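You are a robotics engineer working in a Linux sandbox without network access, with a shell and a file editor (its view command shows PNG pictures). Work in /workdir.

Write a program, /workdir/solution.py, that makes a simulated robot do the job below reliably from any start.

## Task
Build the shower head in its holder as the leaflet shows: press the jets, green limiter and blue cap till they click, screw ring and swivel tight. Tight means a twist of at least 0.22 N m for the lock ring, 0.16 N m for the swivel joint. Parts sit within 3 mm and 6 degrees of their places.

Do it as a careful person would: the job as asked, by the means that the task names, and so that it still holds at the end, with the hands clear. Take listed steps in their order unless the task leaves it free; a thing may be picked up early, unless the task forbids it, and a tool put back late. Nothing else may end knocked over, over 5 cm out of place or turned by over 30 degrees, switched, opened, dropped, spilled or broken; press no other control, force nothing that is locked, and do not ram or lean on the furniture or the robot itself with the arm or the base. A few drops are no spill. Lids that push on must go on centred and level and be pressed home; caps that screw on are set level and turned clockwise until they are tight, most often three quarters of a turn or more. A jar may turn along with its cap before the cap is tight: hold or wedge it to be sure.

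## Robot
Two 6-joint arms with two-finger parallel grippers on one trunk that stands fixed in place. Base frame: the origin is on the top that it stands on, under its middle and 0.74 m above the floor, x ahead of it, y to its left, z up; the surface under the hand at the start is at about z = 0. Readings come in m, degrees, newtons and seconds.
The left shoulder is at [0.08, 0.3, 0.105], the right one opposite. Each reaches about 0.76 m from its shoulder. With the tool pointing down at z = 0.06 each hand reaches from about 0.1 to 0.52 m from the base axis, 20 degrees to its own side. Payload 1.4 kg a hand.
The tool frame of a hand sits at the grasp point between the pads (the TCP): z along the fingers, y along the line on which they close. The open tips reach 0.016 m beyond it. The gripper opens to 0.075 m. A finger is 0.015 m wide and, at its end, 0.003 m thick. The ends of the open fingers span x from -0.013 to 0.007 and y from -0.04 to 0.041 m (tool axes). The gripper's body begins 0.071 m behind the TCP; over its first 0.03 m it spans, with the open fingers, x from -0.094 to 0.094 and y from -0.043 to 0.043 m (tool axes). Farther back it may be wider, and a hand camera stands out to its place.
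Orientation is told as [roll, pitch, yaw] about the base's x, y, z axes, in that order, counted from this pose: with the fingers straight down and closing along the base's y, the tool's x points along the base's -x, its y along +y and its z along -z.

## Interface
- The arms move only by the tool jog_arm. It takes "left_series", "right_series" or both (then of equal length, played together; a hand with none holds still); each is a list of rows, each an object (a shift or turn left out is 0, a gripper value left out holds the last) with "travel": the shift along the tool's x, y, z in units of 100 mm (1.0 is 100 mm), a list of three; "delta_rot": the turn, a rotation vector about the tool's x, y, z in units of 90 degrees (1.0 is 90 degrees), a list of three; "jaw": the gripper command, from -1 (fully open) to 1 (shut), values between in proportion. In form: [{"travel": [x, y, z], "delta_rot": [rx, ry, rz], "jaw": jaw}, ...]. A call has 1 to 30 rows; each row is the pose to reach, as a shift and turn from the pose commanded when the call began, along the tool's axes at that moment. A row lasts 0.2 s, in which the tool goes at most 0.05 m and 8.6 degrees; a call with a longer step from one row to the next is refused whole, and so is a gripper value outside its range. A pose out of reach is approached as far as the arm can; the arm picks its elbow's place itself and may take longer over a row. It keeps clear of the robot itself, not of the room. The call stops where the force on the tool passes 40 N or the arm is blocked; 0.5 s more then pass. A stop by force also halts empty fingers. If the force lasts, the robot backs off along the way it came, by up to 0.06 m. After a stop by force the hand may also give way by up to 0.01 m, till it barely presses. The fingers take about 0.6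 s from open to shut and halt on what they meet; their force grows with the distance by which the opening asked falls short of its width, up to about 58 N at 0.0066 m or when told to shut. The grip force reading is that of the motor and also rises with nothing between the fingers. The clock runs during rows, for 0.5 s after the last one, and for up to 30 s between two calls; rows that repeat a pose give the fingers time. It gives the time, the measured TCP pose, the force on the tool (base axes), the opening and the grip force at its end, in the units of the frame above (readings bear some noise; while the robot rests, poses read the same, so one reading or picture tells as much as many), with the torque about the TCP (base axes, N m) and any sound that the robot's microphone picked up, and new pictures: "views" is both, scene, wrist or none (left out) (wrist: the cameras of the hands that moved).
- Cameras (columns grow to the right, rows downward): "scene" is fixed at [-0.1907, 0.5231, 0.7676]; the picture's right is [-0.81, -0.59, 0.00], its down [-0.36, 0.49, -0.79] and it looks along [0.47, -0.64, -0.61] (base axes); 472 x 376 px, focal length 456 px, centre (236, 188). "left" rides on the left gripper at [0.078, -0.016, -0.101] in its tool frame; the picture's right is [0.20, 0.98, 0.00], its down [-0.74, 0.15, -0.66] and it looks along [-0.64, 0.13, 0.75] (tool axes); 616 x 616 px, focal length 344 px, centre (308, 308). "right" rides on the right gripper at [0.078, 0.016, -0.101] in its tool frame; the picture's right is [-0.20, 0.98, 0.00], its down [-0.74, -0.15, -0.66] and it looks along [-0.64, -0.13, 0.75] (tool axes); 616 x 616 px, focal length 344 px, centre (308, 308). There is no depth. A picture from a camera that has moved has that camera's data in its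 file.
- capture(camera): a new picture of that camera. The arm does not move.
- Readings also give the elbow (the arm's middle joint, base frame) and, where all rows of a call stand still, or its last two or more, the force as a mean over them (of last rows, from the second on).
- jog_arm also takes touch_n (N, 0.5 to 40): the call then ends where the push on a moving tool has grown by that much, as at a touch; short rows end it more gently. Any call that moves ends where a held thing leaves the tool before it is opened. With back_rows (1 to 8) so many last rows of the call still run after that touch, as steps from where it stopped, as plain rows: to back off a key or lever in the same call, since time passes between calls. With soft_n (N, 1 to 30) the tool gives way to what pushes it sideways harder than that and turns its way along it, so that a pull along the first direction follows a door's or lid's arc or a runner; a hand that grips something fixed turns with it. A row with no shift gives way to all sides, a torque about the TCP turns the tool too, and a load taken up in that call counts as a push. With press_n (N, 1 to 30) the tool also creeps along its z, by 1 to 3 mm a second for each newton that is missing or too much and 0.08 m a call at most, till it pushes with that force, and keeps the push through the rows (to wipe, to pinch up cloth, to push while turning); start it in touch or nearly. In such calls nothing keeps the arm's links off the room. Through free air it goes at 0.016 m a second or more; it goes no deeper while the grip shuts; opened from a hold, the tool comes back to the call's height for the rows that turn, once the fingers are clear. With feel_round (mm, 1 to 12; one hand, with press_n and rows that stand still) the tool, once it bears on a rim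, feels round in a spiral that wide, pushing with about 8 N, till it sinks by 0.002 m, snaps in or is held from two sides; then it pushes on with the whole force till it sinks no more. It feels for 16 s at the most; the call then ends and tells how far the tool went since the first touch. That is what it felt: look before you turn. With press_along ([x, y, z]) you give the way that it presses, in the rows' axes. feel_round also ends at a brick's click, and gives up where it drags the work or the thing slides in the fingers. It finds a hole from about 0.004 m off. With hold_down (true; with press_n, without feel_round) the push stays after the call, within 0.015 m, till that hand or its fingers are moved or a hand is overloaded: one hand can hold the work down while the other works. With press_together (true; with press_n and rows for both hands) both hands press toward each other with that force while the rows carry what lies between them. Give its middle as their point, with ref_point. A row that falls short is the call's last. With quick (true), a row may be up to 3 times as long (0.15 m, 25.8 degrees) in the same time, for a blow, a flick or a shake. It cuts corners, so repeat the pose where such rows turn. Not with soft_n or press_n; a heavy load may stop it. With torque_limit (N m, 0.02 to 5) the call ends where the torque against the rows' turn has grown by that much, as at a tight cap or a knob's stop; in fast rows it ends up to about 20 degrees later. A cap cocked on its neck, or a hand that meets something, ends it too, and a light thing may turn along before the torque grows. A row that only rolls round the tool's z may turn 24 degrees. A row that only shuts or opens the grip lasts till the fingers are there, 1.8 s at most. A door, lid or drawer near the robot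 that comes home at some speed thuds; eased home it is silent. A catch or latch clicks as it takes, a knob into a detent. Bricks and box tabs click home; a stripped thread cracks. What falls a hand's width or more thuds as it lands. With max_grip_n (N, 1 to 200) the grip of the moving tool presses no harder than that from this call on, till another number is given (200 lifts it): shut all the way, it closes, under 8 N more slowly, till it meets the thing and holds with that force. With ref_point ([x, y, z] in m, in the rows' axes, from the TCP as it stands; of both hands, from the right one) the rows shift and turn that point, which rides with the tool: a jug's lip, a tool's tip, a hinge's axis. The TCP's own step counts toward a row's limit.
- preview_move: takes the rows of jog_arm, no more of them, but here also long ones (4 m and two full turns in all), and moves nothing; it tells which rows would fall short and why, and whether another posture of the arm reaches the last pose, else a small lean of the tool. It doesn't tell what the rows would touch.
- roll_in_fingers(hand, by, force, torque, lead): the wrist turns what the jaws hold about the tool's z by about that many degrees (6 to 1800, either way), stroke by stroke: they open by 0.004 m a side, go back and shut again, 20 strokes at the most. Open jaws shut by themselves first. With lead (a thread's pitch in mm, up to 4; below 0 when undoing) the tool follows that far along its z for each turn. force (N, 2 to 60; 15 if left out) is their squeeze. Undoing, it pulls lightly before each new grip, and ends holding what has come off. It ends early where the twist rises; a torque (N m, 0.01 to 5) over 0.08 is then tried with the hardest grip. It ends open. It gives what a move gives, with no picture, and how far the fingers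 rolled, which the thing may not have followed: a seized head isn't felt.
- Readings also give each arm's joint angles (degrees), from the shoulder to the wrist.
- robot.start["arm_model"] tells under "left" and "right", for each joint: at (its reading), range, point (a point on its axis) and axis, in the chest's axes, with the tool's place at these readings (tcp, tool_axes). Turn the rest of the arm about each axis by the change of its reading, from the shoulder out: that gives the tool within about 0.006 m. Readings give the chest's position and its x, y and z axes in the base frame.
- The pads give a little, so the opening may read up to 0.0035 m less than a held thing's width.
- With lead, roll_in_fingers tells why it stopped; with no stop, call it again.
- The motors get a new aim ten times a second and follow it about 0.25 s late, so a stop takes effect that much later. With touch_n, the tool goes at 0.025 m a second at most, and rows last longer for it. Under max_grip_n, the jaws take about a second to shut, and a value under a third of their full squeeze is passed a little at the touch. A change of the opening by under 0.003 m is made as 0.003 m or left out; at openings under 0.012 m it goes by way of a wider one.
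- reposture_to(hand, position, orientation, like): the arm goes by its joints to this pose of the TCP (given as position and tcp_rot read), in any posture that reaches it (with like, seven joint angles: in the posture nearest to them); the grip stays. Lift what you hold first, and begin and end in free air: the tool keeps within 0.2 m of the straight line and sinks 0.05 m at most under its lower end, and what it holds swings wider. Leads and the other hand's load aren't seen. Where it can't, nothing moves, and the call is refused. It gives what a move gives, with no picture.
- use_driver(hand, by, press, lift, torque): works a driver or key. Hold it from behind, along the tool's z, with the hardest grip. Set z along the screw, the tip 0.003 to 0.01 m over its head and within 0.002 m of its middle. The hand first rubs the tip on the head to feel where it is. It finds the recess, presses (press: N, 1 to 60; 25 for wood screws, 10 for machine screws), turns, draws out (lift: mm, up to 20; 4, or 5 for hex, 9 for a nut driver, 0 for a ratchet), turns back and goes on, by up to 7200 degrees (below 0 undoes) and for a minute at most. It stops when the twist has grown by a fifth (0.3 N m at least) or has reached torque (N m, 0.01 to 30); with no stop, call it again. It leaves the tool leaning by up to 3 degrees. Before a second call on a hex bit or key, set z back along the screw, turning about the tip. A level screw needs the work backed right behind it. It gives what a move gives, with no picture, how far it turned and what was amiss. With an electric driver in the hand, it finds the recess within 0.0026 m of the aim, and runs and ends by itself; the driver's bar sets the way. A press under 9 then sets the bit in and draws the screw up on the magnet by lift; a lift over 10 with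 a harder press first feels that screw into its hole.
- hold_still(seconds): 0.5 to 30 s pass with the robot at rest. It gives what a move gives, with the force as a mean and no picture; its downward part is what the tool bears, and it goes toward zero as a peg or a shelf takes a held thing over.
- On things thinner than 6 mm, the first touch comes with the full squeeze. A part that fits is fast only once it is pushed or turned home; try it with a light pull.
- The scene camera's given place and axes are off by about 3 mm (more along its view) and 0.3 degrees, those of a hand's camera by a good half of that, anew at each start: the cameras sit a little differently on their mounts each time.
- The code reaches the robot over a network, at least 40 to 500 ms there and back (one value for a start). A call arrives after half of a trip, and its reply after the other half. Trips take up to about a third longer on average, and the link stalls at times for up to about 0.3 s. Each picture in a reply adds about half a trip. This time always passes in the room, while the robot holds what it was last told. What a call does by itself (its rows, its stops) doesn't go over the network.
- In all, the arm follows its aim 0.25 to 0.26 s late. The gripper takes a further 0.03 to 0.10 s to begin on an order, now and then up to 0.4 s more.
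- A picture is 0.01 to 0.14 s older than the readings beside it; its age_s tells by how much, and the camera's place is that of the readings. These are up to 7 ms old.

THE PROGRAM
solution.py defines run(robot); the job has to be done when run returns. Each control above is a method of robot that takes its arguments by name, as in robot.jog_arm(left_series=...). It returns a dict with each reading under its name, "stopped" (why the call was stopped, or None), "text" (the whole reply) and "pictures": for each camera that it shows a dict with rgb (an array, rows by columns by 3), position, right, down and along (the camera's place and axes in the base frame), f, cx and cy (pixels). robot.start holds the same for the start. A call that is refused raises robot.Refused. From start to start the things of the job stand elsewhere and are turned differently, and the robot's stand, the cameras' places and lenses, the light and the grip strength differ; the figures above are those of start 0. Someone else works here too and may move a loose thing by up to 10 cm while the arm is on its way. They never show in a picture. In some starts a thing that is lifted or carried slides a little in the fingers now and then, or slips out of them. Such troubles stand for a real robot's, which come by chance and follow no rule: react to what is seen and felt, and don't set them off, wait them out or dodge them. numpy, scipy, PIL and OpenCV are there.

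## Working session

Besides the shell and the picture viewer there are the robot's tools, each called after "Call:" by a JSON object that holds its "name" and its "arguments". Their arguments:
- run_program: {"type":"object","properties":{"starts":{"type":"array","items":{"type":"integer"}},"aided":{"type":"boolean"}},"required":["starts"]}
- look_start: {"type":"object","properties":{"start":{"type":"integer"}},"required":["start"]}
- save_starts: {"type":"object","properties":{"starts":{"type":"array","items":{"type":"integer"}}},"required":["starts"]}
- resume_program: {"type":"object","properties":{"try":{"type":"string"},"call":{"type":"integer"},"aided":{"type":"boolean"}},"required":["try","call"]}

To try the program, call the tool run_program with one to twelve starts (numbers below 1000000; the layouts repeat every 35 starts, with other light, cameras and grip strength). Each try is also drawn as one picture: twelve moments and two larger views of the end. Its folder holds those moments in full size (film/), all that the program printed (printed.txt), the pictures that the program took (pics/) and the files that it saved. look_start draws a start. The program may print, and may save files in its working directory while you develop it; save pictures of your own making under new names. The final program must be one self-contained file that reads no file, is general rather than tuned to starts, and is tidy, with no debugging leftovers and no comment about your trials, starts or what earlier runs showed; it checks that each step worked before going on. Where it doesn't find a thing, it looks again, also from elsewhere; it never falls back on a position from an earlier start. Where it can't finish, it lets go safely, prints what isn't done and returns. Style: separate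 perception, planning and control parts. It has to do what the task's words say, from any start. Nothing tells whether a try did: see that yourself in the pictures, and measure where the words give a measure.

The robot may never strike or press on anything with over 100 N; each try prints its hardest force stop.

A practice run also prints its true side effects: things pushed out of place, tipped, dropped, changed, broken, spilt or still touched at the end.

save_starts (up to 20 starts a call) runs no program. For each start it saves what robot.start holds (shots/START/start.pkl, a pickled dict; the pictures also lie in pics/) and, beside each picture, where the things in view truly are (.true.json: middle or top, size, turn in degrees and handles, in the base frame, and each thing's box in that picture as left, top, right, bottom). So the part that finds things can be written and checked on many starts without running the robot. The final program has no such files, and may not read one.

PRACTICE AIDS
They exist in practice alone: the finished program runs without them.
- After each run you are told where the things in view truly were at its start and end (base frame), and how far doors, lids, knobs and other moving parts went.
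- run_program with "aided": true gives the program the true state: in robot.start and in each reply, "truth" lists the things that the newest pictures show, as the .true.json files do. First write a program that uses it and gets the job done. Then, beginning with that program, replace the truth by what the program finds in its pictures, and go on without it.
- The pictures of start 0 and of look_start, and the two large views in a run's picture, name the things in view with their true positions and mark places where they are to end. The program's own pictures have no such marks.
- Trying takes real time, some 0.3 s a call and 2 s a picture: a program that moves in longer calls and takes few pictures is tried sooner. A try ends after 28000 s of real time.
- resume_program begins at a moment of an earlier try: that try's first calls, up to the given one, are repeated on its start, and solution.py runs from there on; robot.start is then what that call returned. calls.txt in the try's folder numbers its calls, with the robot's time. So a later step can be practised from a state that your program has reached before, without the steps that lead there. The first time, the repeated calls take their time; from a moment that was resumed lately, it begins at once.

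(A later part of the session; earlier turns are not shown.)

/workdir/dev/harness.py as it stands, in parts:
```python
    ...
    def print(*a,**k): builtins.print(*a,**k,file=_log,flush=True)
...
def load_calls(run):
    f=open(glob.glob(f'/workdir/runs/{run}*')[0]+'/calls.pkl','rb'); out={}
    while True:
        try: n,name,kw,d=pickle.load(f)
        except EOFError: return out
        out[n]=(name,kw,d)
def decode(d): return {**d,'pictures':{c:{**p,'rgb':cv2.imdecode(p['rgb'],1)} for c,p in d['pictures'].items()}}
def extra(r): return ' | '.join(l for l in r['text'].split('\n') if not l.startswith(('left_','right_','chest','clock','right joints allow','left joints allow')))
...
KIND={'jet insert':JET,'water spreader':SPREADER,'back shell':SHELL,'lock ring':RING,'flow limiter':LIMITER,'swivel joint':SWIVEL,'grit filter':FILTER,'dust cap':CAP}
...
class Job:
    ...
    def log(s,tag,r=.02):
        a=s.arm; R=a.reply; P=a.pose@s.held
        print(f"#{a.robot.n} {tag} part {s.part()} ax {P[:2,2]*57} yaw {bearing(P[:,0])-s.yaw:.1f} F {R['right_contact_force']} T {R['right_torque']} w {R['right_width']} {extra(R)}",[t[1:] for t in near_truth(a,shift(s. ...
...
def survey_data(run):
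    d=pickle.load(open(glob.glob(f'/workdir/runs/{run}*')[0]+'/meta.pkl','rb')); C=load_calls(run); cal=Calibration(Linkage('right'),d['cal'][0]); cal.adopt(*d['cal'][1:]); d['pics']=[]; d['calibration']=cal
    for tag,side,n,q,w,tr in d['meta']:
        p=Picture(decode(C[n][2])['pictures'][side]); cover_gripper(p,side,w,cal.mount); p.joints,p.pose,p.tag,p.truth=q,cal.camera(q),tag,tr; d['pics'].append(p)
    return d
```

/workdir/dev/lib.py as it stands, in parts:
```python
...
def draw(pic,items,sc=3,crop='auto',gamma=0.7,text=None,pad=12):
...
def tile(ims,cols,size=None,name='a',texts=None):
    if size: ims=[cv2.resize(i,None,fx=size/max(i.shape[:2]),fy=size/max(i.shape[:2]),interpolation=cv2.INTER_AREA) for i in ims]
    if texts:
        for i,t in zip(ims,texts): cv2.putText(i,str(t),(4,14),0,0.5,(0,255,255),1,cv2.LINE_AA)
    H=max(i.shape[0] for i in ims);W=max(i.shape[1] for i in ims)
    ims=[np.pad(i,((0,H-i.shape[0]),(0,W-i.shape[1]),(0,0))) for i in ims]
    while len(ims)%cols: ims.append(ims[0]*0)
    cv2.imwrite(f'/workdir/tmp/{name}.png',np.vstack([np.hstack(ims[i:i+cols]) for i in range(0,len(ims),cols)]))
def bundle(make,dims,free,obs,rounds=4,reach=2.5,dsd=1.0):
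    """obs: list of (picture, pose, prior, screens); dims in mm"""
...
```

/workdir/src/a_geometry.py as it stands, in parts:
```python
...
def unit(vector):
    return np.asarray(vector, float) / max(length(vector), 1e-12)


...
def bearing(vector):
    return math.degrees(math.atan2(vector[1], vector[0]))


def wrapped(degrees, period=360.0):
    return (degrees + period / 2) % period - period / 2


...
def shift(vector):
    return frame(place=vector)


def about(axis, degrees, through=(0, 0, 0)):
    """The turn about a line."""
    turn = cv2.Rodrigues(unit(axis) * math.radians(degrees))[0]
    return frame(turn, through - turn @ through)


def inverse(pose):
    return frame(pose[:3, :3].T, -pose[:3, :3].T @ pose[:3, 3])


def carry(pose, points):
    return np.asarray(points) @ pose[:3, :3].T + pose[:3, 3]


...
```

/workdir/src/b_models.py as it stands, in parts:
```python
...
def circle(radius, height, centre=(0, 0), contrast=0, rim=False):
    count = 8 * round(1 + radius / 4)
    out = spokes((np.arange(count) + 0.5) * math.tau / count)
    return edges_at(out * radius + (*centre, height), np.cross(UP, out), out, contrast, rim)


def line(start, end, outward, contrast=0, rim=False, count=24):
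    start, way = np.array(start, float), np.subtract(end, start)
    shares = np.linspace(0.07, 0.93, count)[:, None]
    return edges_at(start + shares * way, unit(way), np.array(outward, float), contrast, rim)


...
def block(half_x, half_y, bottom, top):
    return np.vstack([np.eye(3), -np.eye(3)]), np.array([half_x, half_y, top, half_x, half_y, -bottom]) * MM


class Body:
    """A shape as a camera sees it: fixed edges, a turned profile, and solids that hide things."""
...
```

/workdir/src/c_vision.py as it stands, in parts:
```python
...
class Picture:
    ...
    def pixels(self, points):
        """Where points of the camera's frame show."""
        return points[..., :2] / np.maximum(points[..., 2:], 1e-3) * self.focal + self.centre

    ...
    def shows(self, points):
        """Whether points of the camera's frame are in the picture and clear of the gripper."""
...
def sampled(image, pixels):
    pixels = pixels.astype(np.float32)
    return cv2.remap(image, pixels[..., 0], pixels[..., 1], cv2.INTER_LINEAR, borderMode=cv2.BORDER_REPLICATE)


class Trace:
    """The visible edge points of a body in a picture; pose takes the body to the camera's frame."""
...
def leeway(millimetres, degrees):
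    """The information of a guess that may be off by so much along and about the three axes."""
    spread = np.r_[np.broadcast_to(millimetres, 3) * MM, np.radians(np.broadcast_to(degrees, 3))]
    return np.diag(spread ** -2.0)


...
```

View /workdir/runs/026_start43/film.png

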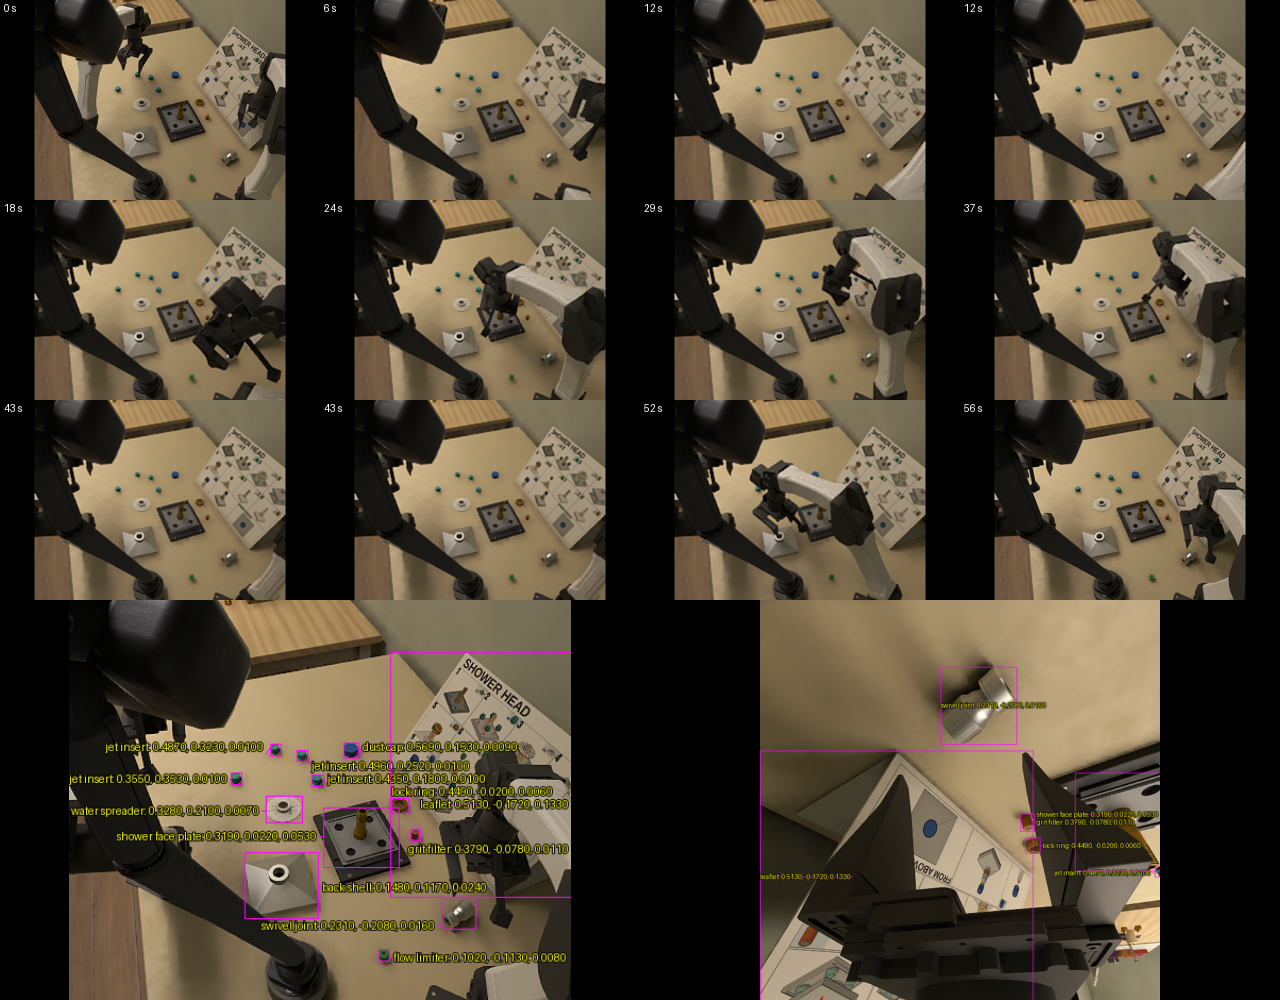

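```bash
cd /workdir; export OMP_NUM_THREADS=1; cat > tmp/t.py <<'E'
exec(open('/workdir/dev/harness.py').read())
C=load_calls('026_start43'); ims=[]
for n in range(17,23):
    name,kw,d=C[n]; print(n,len(kw['right_series']),d['right_position'],d['right_tcp_rot'],d['right_contact_force'],d['right_joint angles'],d['right_elbow'],d['stopped'],extra(d)[:300])
    if 'right' in d['pictures']: ims.append(draw(Picture(decode(d)['pictures']['right']),[],sc=.7,crop=None,text=str(n)))
tile(ims,3)
E
python tmp/t.py
```

```text
17 7 [0.3164, 0.0153, 0.1831] [0.5, -23.5, 47.2] [-1.0, -1.5, -0.3] [50.9, 19.4, 0.0, 69.1, 68.1, 91.0, 3.4] [0.1277, -0.2162, 0.3538] None 
18 10 [0.3796, -0.0569, 0.1616] [4.4, -31.3, -20.2] [1.2, 2.7, 1.0] [42.6, 15.8, 0.0, 79.5, 65.0, 115.1, 57.1] [0.128, -0.2379, 0.3591] None 
19 27 [0.4089, -0.4379, 0.3446] [-18.4, -50.8, 30.3] [-0.2, 1.4, 3.3] [-30.2, 2.2, 0.0, 62.1, 69.0, 61.0, -39.0] [0.086, -0.3149, 0.3691] stopped in row 25 (right hand): the force on the tool passed its limit at 40 N (the readings are from after the stop); the commanded pose is now the measured one stops so far: 1, the hardest at 40 N | stopped in row 25 (right hand): the force on the tool passed its limit at 40 N (the readings are from after the stop); the commanded pose is now the measured one
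20 12 [0.3225, -0.4789, 0.2783] [5.9, -34.0, -18.8] [-0.7, 0.2, 0.2] [-41.0, -0.1, 0.0, 71.5, 78.5, 72.3, -19.1] [0.075, -0.313, 0.369] stopped in row 8 (right hand): the force on the tool passed its limit at 40 N (the readings are from after the stop); the commanded pose is now the measured one stops so far: 2, the hardest at 40 N | stopped in row 8 (right hand): the force on the tool passed its limit at 40 N (the readings are from after the stop); the commanded pose is now the measured one
21 30 [0.1546, 0.1161, 0.1025] [-0.1, -12.6, 75.0] [-0.1, -1.4, 0.6] [77.2, 33.6, 0.0, 65.3, 68.6, 90.6, 2.1] [0.0968, -0.138, 0.3249] None stops so far: 2, the hardest at 40 N
22 14 [0.2385, -0.2174, 0.1018] [-0.1, -12.7, 25.3] [0.3, 2.0, 1.7] [25.0, -18.9, 0.0, 124.7, 61.5, 90.0, -0.3] [0.001, -0.328, 0.3551] None stops so far: 2, the hardest at 40 N
```

```bash
cd /workdir; export OMP_NUM_THREADS=1; cat > tmp/t.py <<'E'
exec(open('/workdir/dev/harness.py').read())
ims=[]
for s in (35,36,43,46,53,60,65,69):
    d=survey_data(f'026_start{s}'); H=d['H']; 
    xs=np.arange(.75,-.75,-.004); ys=np.arange(.95,-.95,-.004); G=np.stack([*np.meshgrid(xs,ys,indexing='ij'),np.zeros((len(xs),len(ys)))],-1).reshape(-1,3)
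    W=carry(H,G); acc=np.zeros((len(G),3)); best=np.zeros(len(G))
    sc=Picture(decode(load_calls(f'026_start{s}')[0][2])['pictures']['scene']); sc.pose=sc.told
    for p in [sc]+[p for p in d['pics'] if p.tag=='high']:
        c=carry(inverse(p.pose),W); ok=p.shows(c); w=ok*(.01 if p is sc else 1/np.linalg.norm(p.pixels(c)-(308,420),axis=1).clip(1)*1e3)
        uv=np.rint(p.pixels(c)).astype(int); u=w>best; acc[u]=p.rgb[uv[u,1],uv[u,0]]; best[u]=w[u]
    im=(255*acc[:,::-1]**.7).astype(np.uint8).reshape(len(xs),len(ys),3).copy()
    px=lambda w:(int((.95-w[1])/.004),int((.75-w[0])/.004))
    for k in np.arange(-.8,.81,.2):
        cv2.line(im,px((k,.95)),px((k,.92)),(0,0,255)); cv2.line(im,px((.75,k)),px((.72,k)),(0,0,255))
    for b in((.06,.3,0),(.06,-.3,0),(0,0,0)): cv2.circle(im,px(carry(inverse(H),np.array(b))),5,(255,0,0),-1)
    for t in d['truth']: cv2.circle(im,px(carry(inverse(H),np.array(t['centre']))),2,(0,0,255),-1)
    L=[t for t in d['truth'] if t['name']=='leaflet'][0]; print(s,carry(inverse(H),np.array(L['centre']))*1e3,wrapped(L['yaw']+90-bearing(H[:,0])),L['size'])
    cv2.putText(im,str(s),(4,30),0,.6,(0,255,255),2); ims.append(im)
tile(ims,3)
E
python tmp/t.py
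```

```text
35 [268.  67. 133.] -4.0 [0.42, 0.193, 0.265]
36 [277.  22. 133.] 4.0 [0.42, 0.193, 0.265]
43 [274.36   0.   133.  ] 4.0 [0.42, 0.193, 0.265]
46 [277. -86. 133.] -3.0 [0.42, 0.193, 0.265]
53 [255.  27. 133.] -2.0 [0.42, 0.193, 0.265]
60 [276.48 -17.68 133.  ] -1.0 [0.42, 0.193, 0.265]
65 [258. -39. 133.] -1.0 [0.42, 0.193, 0.265]
69 [256. -83. 133.] 0.0 [0.42, 0.193, 0.265]
```

View /workdir/tmp/a.png

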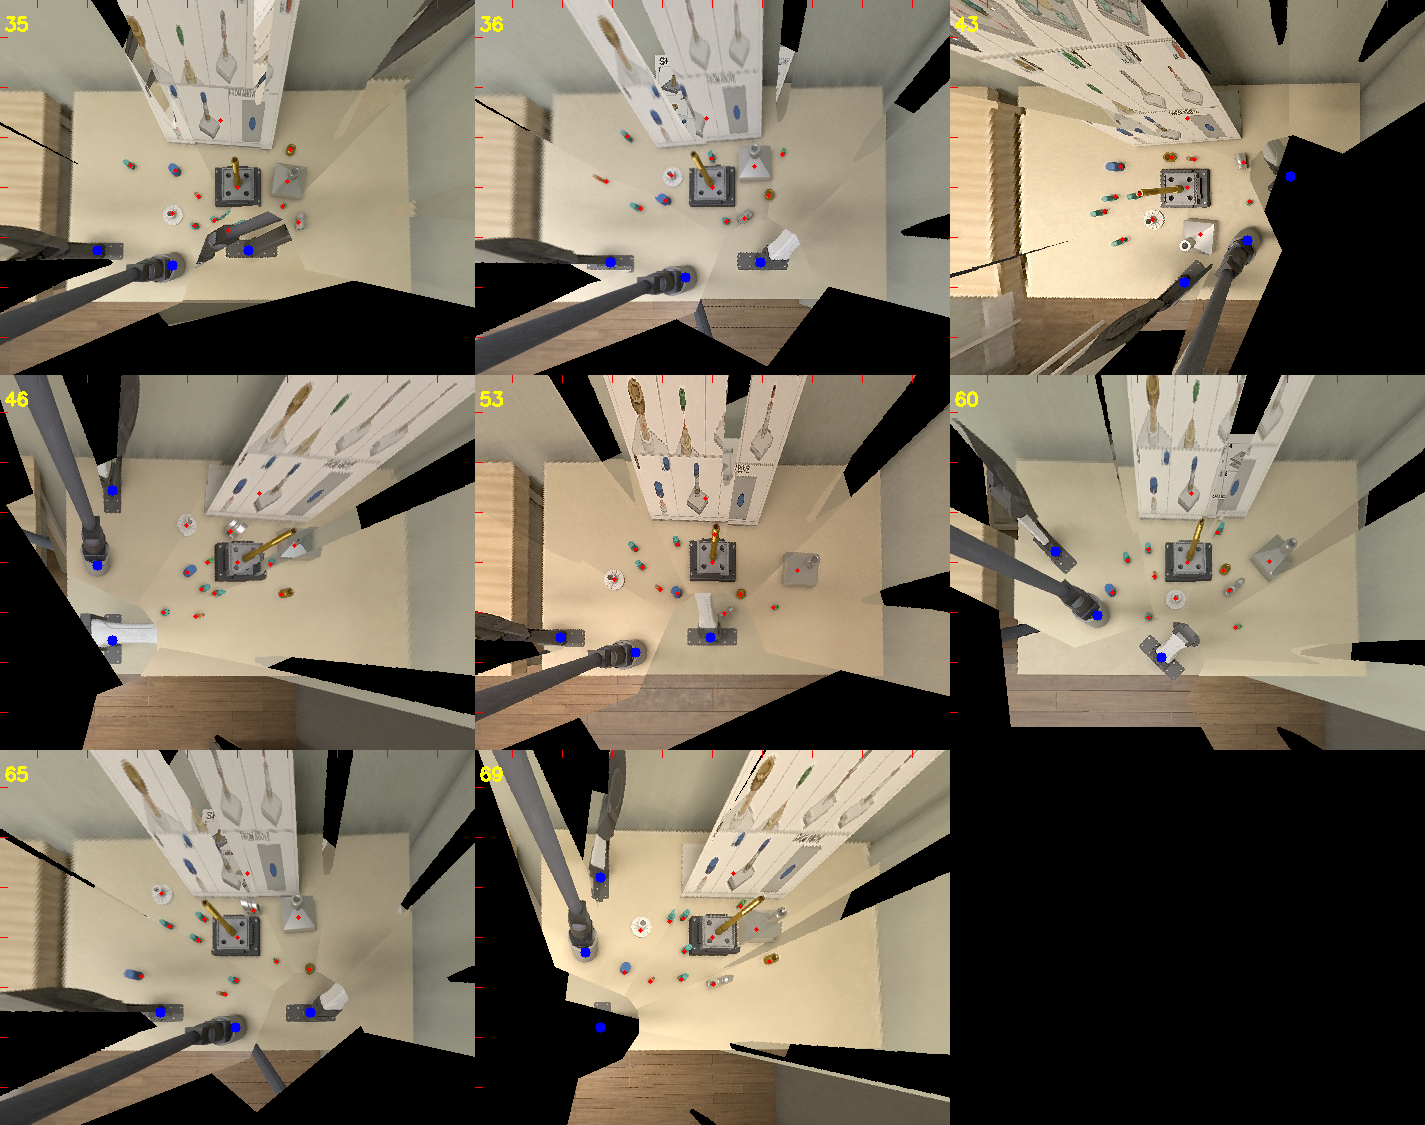

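```bash
cd /workdir; export OMP_NUM_THREADS=1; cat > tmp/t.py <<'E'
exec(open('/workdir/dev/harness.py').read())
ims=[]
def make(D):
    lo,hi=np.array([D['x0'],0,D['z0']]),np.array([D['x1'],0,D['z1']]); w=D['w']*Y; up=unit(hi-lo)
    return Body([line(lo-w,lo+w,-up),line(hi-w,hi+w,up),line(lo-w,hi-w,-Y),line(lo+w,hi+w,Y)],[block(1,1,0,1)])
D=dict(x0=-96,z0=3,x1=45,z1=265,w=210)
for s,k in ((35,3),(46,2),(43,2),(69,5),(65,5),(53,2)):
    d=survey_data(f'026_start{s}'); L=[t for t in d['truth'] if t['name']=='leaflet'][0]; P=shift((*L['centre'][:2],0))@about(UP,L['yaw']+90); p=d['pics'][k]
    ims.append(draw(p,[(make(D),inverse(p.pose)@P)],sc=1,crop=None))
tile(ims,3,size=520)
E
python tmp/t.py
```

```text
(no output)
```

View /workdir/tmp/a.png

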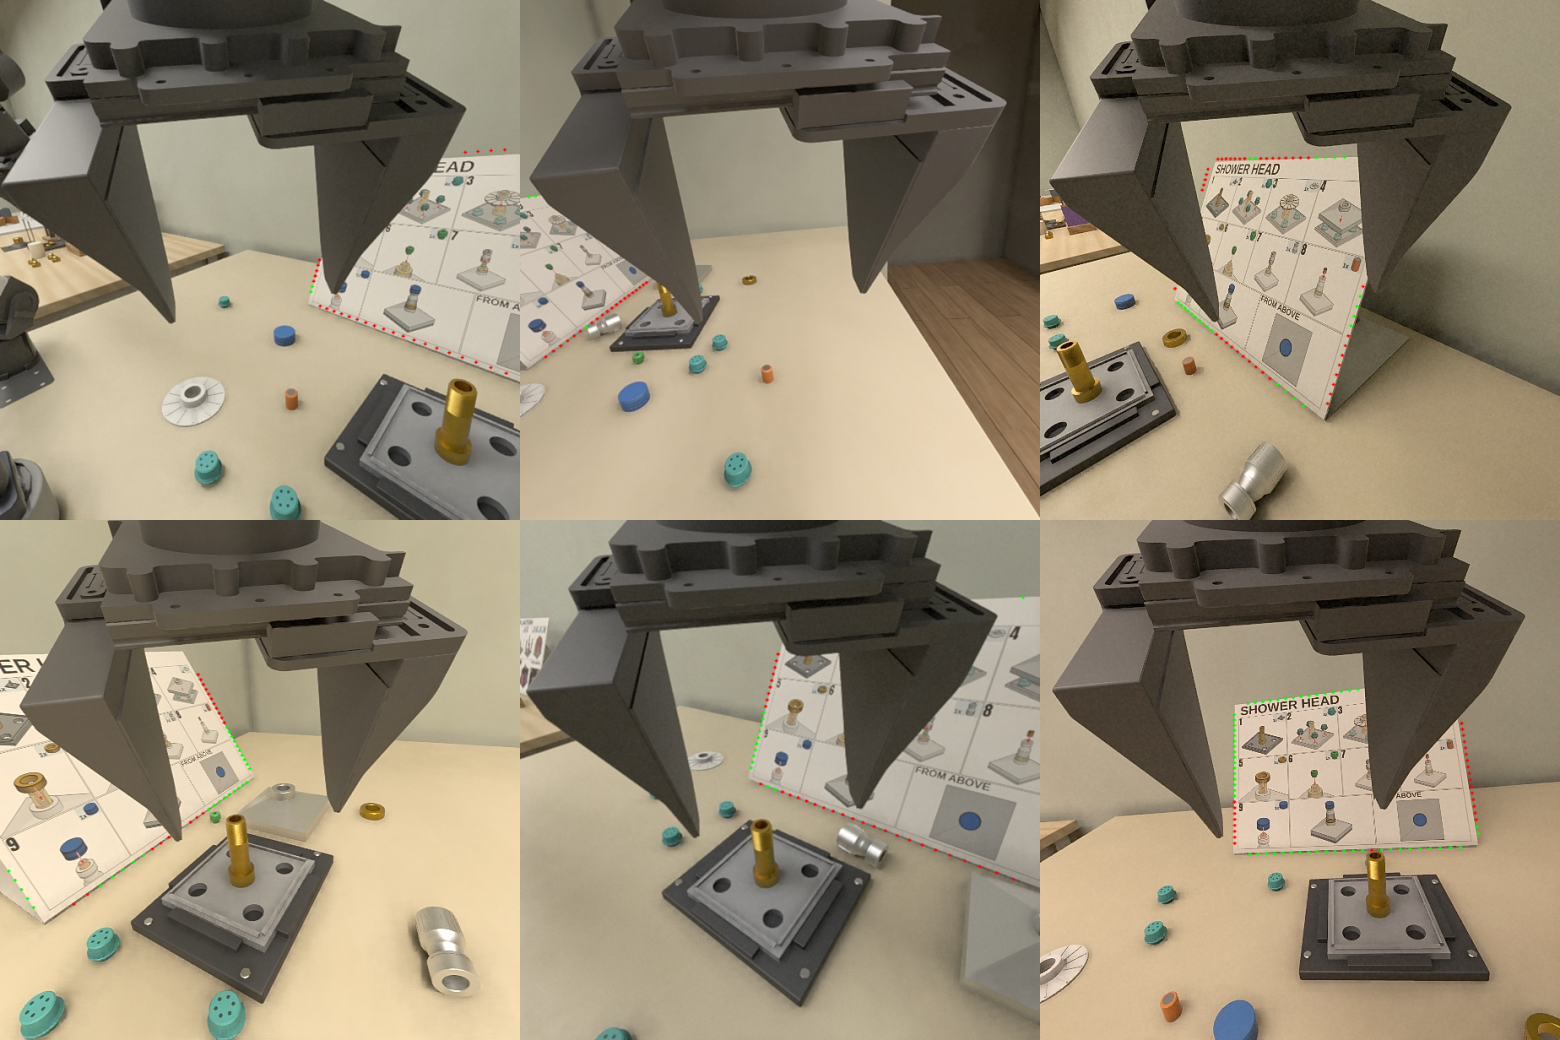

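```bash
cd /workdir; export OMP_NUM_THREADS=1; cat > tmp/t.py <<'E'
exec(open('/workdir/dev/harness.py').read())
def make(D):
    lo,hi=np.array([D['x0'],0,D['z0']]),np.array([D['x1'],0,D['z1']]); w=D['w']*Y; up=unit(hi-lo)
    return Body([line(lo-w,lo+w,-up,-1,count=40),line(hi-w,hi+w,up,-1,count=40),line(lo-w,hi-w,-Y,-1),line(lo+w,hi+w,Y,-1)],[block(1,1,0,1)])
D=dict(x0=-98,z0=2,x1=45,z1=265,w=210); obs=[]
stats={}
for s in (35,36,38,40,43,44,46,53,57,60,65,69):
    d=survey_data(f'026_start{s}'); L=[t for t in d['truth'] if t['name']=='leaflet'][0]; P=shift((*L['centre'][:2],0))@about(UP,L['yaw']+90)
    for p in d['pics']:
        if p.tag!='high' and Trace(p,make(D),inverse(p.pose)@P).count>60 and len(obs)<60 and s in(35,43,46,53,60,65,69): obs.append((p,inverse(p.pose)@P,leeway(1.5,.4),()))
        lg=np.log(cv2.GaussianBlur(p.rgb,(0,0),1)+.02); uv=np.dstack([lg[...,0]-lg[...,1],lg[...,2]-lg[...,1],lg[...,1]])
        pts=carry(inverse(p.pose),carry(d['H'],np.random.uniform((-.3,-.5,0),(.15,.5,0),(3000,3)))); pts=pts[p.shows(pts)]
        if len(pts)<100: continue
        T=sampled(uv,p.pixels(pts)[None])[0]; t0=np.median(T,0); stats.setdefault('table',[]).append(T[:100]-t0); stats.setdefault('t0',[]).append(t0[None])
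        for t in d['truth']:
            if t['name'] in KIND:
                c=carry(inverse(p.pose),np.array([t['centre']])+np.random.uniform(-1,1,(30,3))*min(t['size'])*.25)
                if p.shows(c).all() and any(u['name']==t['name'] and u['centre']==t['centre'] for u in p.truth): stats.setdefault(t['name'],[]).append(sampled(uv,p.pixels(c)[None])[0]-t0)
        c=carry(inverse(p.pose)@P,np.c_[np.zeros(200),np.random.uniform(-.2,.2,200),np.zeros(200)]+np.linspace((-.09,0,.015),(.04,0,.255),200)); c=c[p.shows(c)]
        if len(c): stats.setdefault('paper',[]).append(sampled(uv,p.pixels(c)[None])[0]-t0)
for k,v in stats.items(): v=np.vstack(v); print(f'{k:15s}',len(v),*[np.percentile(v[:,i],[3,15,50,85,97]) for i in range(3)])
for r in(6,4,2.5): D,poses,sd=bundle(make,D,list(D),obs,2,r,3); print(D,sd)
E
python tmp/t.py
```

```text
table           19300 [-0.09 -0.06  0.    0.01  0.02] [-0.05 -0.02 -0.    0.11  0.22] [-1.19 -0.31 -0.    0.1   0.24]
t0              193 [0.08 0.09 0.12 0.15 0.2 ] [-0.35 -0.31 -0.27 -0.23 -0.16] [-0.85 -0.74 -0.6  -0.41 -0.32]
back shell      2100 [-0.09 -0.08 -0.07 -0.04 -0.  ] [0.02 0.08 0.13 0.18 0.21] [-1.   -0.55 -0.31 -0.06  0.19]
lock ring       2010 [-0.    0.01  0.15  0.26  0.3 ] [-1.43 -1.16 -0.58  0.01  0.03] [-1.38 -1.12 -0.79 -0.56 -0.39]
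flow limiter    1860 [-0.92 -0.84 -0.74 -0.57 -0.04] [-0.61 -0.56 -0.5  -0.35 -0.04] [-1.05 -0.61 -0.32 -0.1   0.02]
swivel joint    2100 [-0.12 -0.09 -0.07 -0.04 -0.01] [0.02 0.08 0.14 0.2  0.25] [-0.63 -0.38 -0.18  0.17  0.56]
paper           11243 [-0.09 -0.05 -0.04 -0.04  0.01] [0.04 0.11 0.13 0.15 0.17] [-0.63 -0.17  0.12  0.29  0.42]
grit filter     2430 [0.02 0.31 0.54 0.58 0.6 ] [-0.81 -0.7  -0.59 -0.18  0.07] [-1.28 -1.16 -0.79 -0.44 -0.18]
jet insert      8400 [-0.87 -0.84 -0.79 -0.7  -0.43] [-0.03  0.05  0.13  0.17  0.18] [-1.05 -0.87 -0.42 -0.13  0.02]
dust cap        1980 [-0.64 -0.62 -0.56 -0.41 -0.32] [0.54 0.6  0.7  0.73 0.75] [-1.24 -0.78 -0.61 -0.47 -0.31]
water spreader  2040 [-0.08 -0.07 -0.05  0.    0.02] [-0.01  0.03  0.13  0.16  0.18] [-1.18 -0.83 -0.35  0.05  0.23]
{'x0': -96.33824658235442, 'z0': 5.01322876757066, 'x1': 51.662839129291406, 'z1': 261.34828457525407, 'w': 210.134597484418} {'x0': 0.93, 'z0': 0.78, 'x1': 1.85, 'z1': 2.68, 'w': 0.54}
{'x0': -96.15902765853805, 'z0': 4.917369792694482, 'x1': 51.93054141605605, 'z1': 261.193698456453, 'w': 210.2327748495464} {'x0': 0.92, 'z0': 0.78, 'x1': 1.85, 'z1': 2.67, 'w': 0.54}
{'x0': -96.14466305081507, 'z0': 4.909654629823812, 'x1': 51.9528975187562, 'z1': 261.18077973699525, 'w': 210.24053727392453} {'x0': 0.92, 'z0': 0.78, 'x1': 1.85, 'z1': 2.67, 'w': 0.54}
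```

```bash
cd /workdir; export OMP_NUM_THREADS=1; cat > tmp/t.py <<'E'
exec(open('/workdir/dev/harness.py').read())
ims=[]
for s,ks in ((35,(1,3)),(36,(2,16)),(38,(2,15)),(46,(2,7)),(53,(1,16)),(60,(1,16)),(65,(2,15)),(69,(2,5))):
    d=survey_data(f'026_start{s}'); T0=[]
    for k,p in enumerate(d['pics']):
        lg=np.log(cv2.GaussianBlur(p.rgb,(0,0),1.2)+.02); uv=np.dstack([lg[...,0]-lg[...,1],lg[...,2]-lg[...,1]])
        A=uv[::4,::4][~p.covered[::4,::4]&(lg[::4,::4,1]>-1.3)]; t0=np.array([.12,-.27])
        for w in(.1,.06,.04,.03,.03): W=np.exp(-((A-t0)**2).sum(1)/2/w**2); t0=W@A/W.sum()
        T0.append(t0)
        if k in ks:
            g=(uv-t0)@(-.4,.92); im=np.clip(g/.16*255,0,255).astype(np.uint8); im=cv2.applyColorMap(im,cv2.COLORMAP_TURBO); im[p.covered]=0
            ims.append(im[::-1,::-1][200:].copy())
    print(s,np.median(T0,0),np.min(T0,0),np.max(T0,0))
tile(ims,4,size=380)
E
python tmp/t.py
```

```text
35 [ 0.1  -0.25] [ 0.09 -0.28] [ 0.1  -0.23]
36 [ 0.09 -0.18] [ 0.08 -0.2 ] [ 0.09 -0.15]
38 [ 0.12 -0.29] [ 0.12 -0.31] [ 0.13 -0.25]
46 [ 0.13 -0.24] [ 0.12 -0.25] [ 0.21 -0.23]
53 [ 0.2 -0.3] [ 0.19 -0.31] [ 0.2  -0.29]
60 [ 0.09 -0.26] [ 0.09 -0.27] [ 0.09 -0.24]
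65 [ 0.1  -0.24] [ 0.09 -0.26] [ 0.11 -0.21]
69 [ 0.15 -0.31] [ 0.14 -0.33] [ 0.26 -0.28]
```

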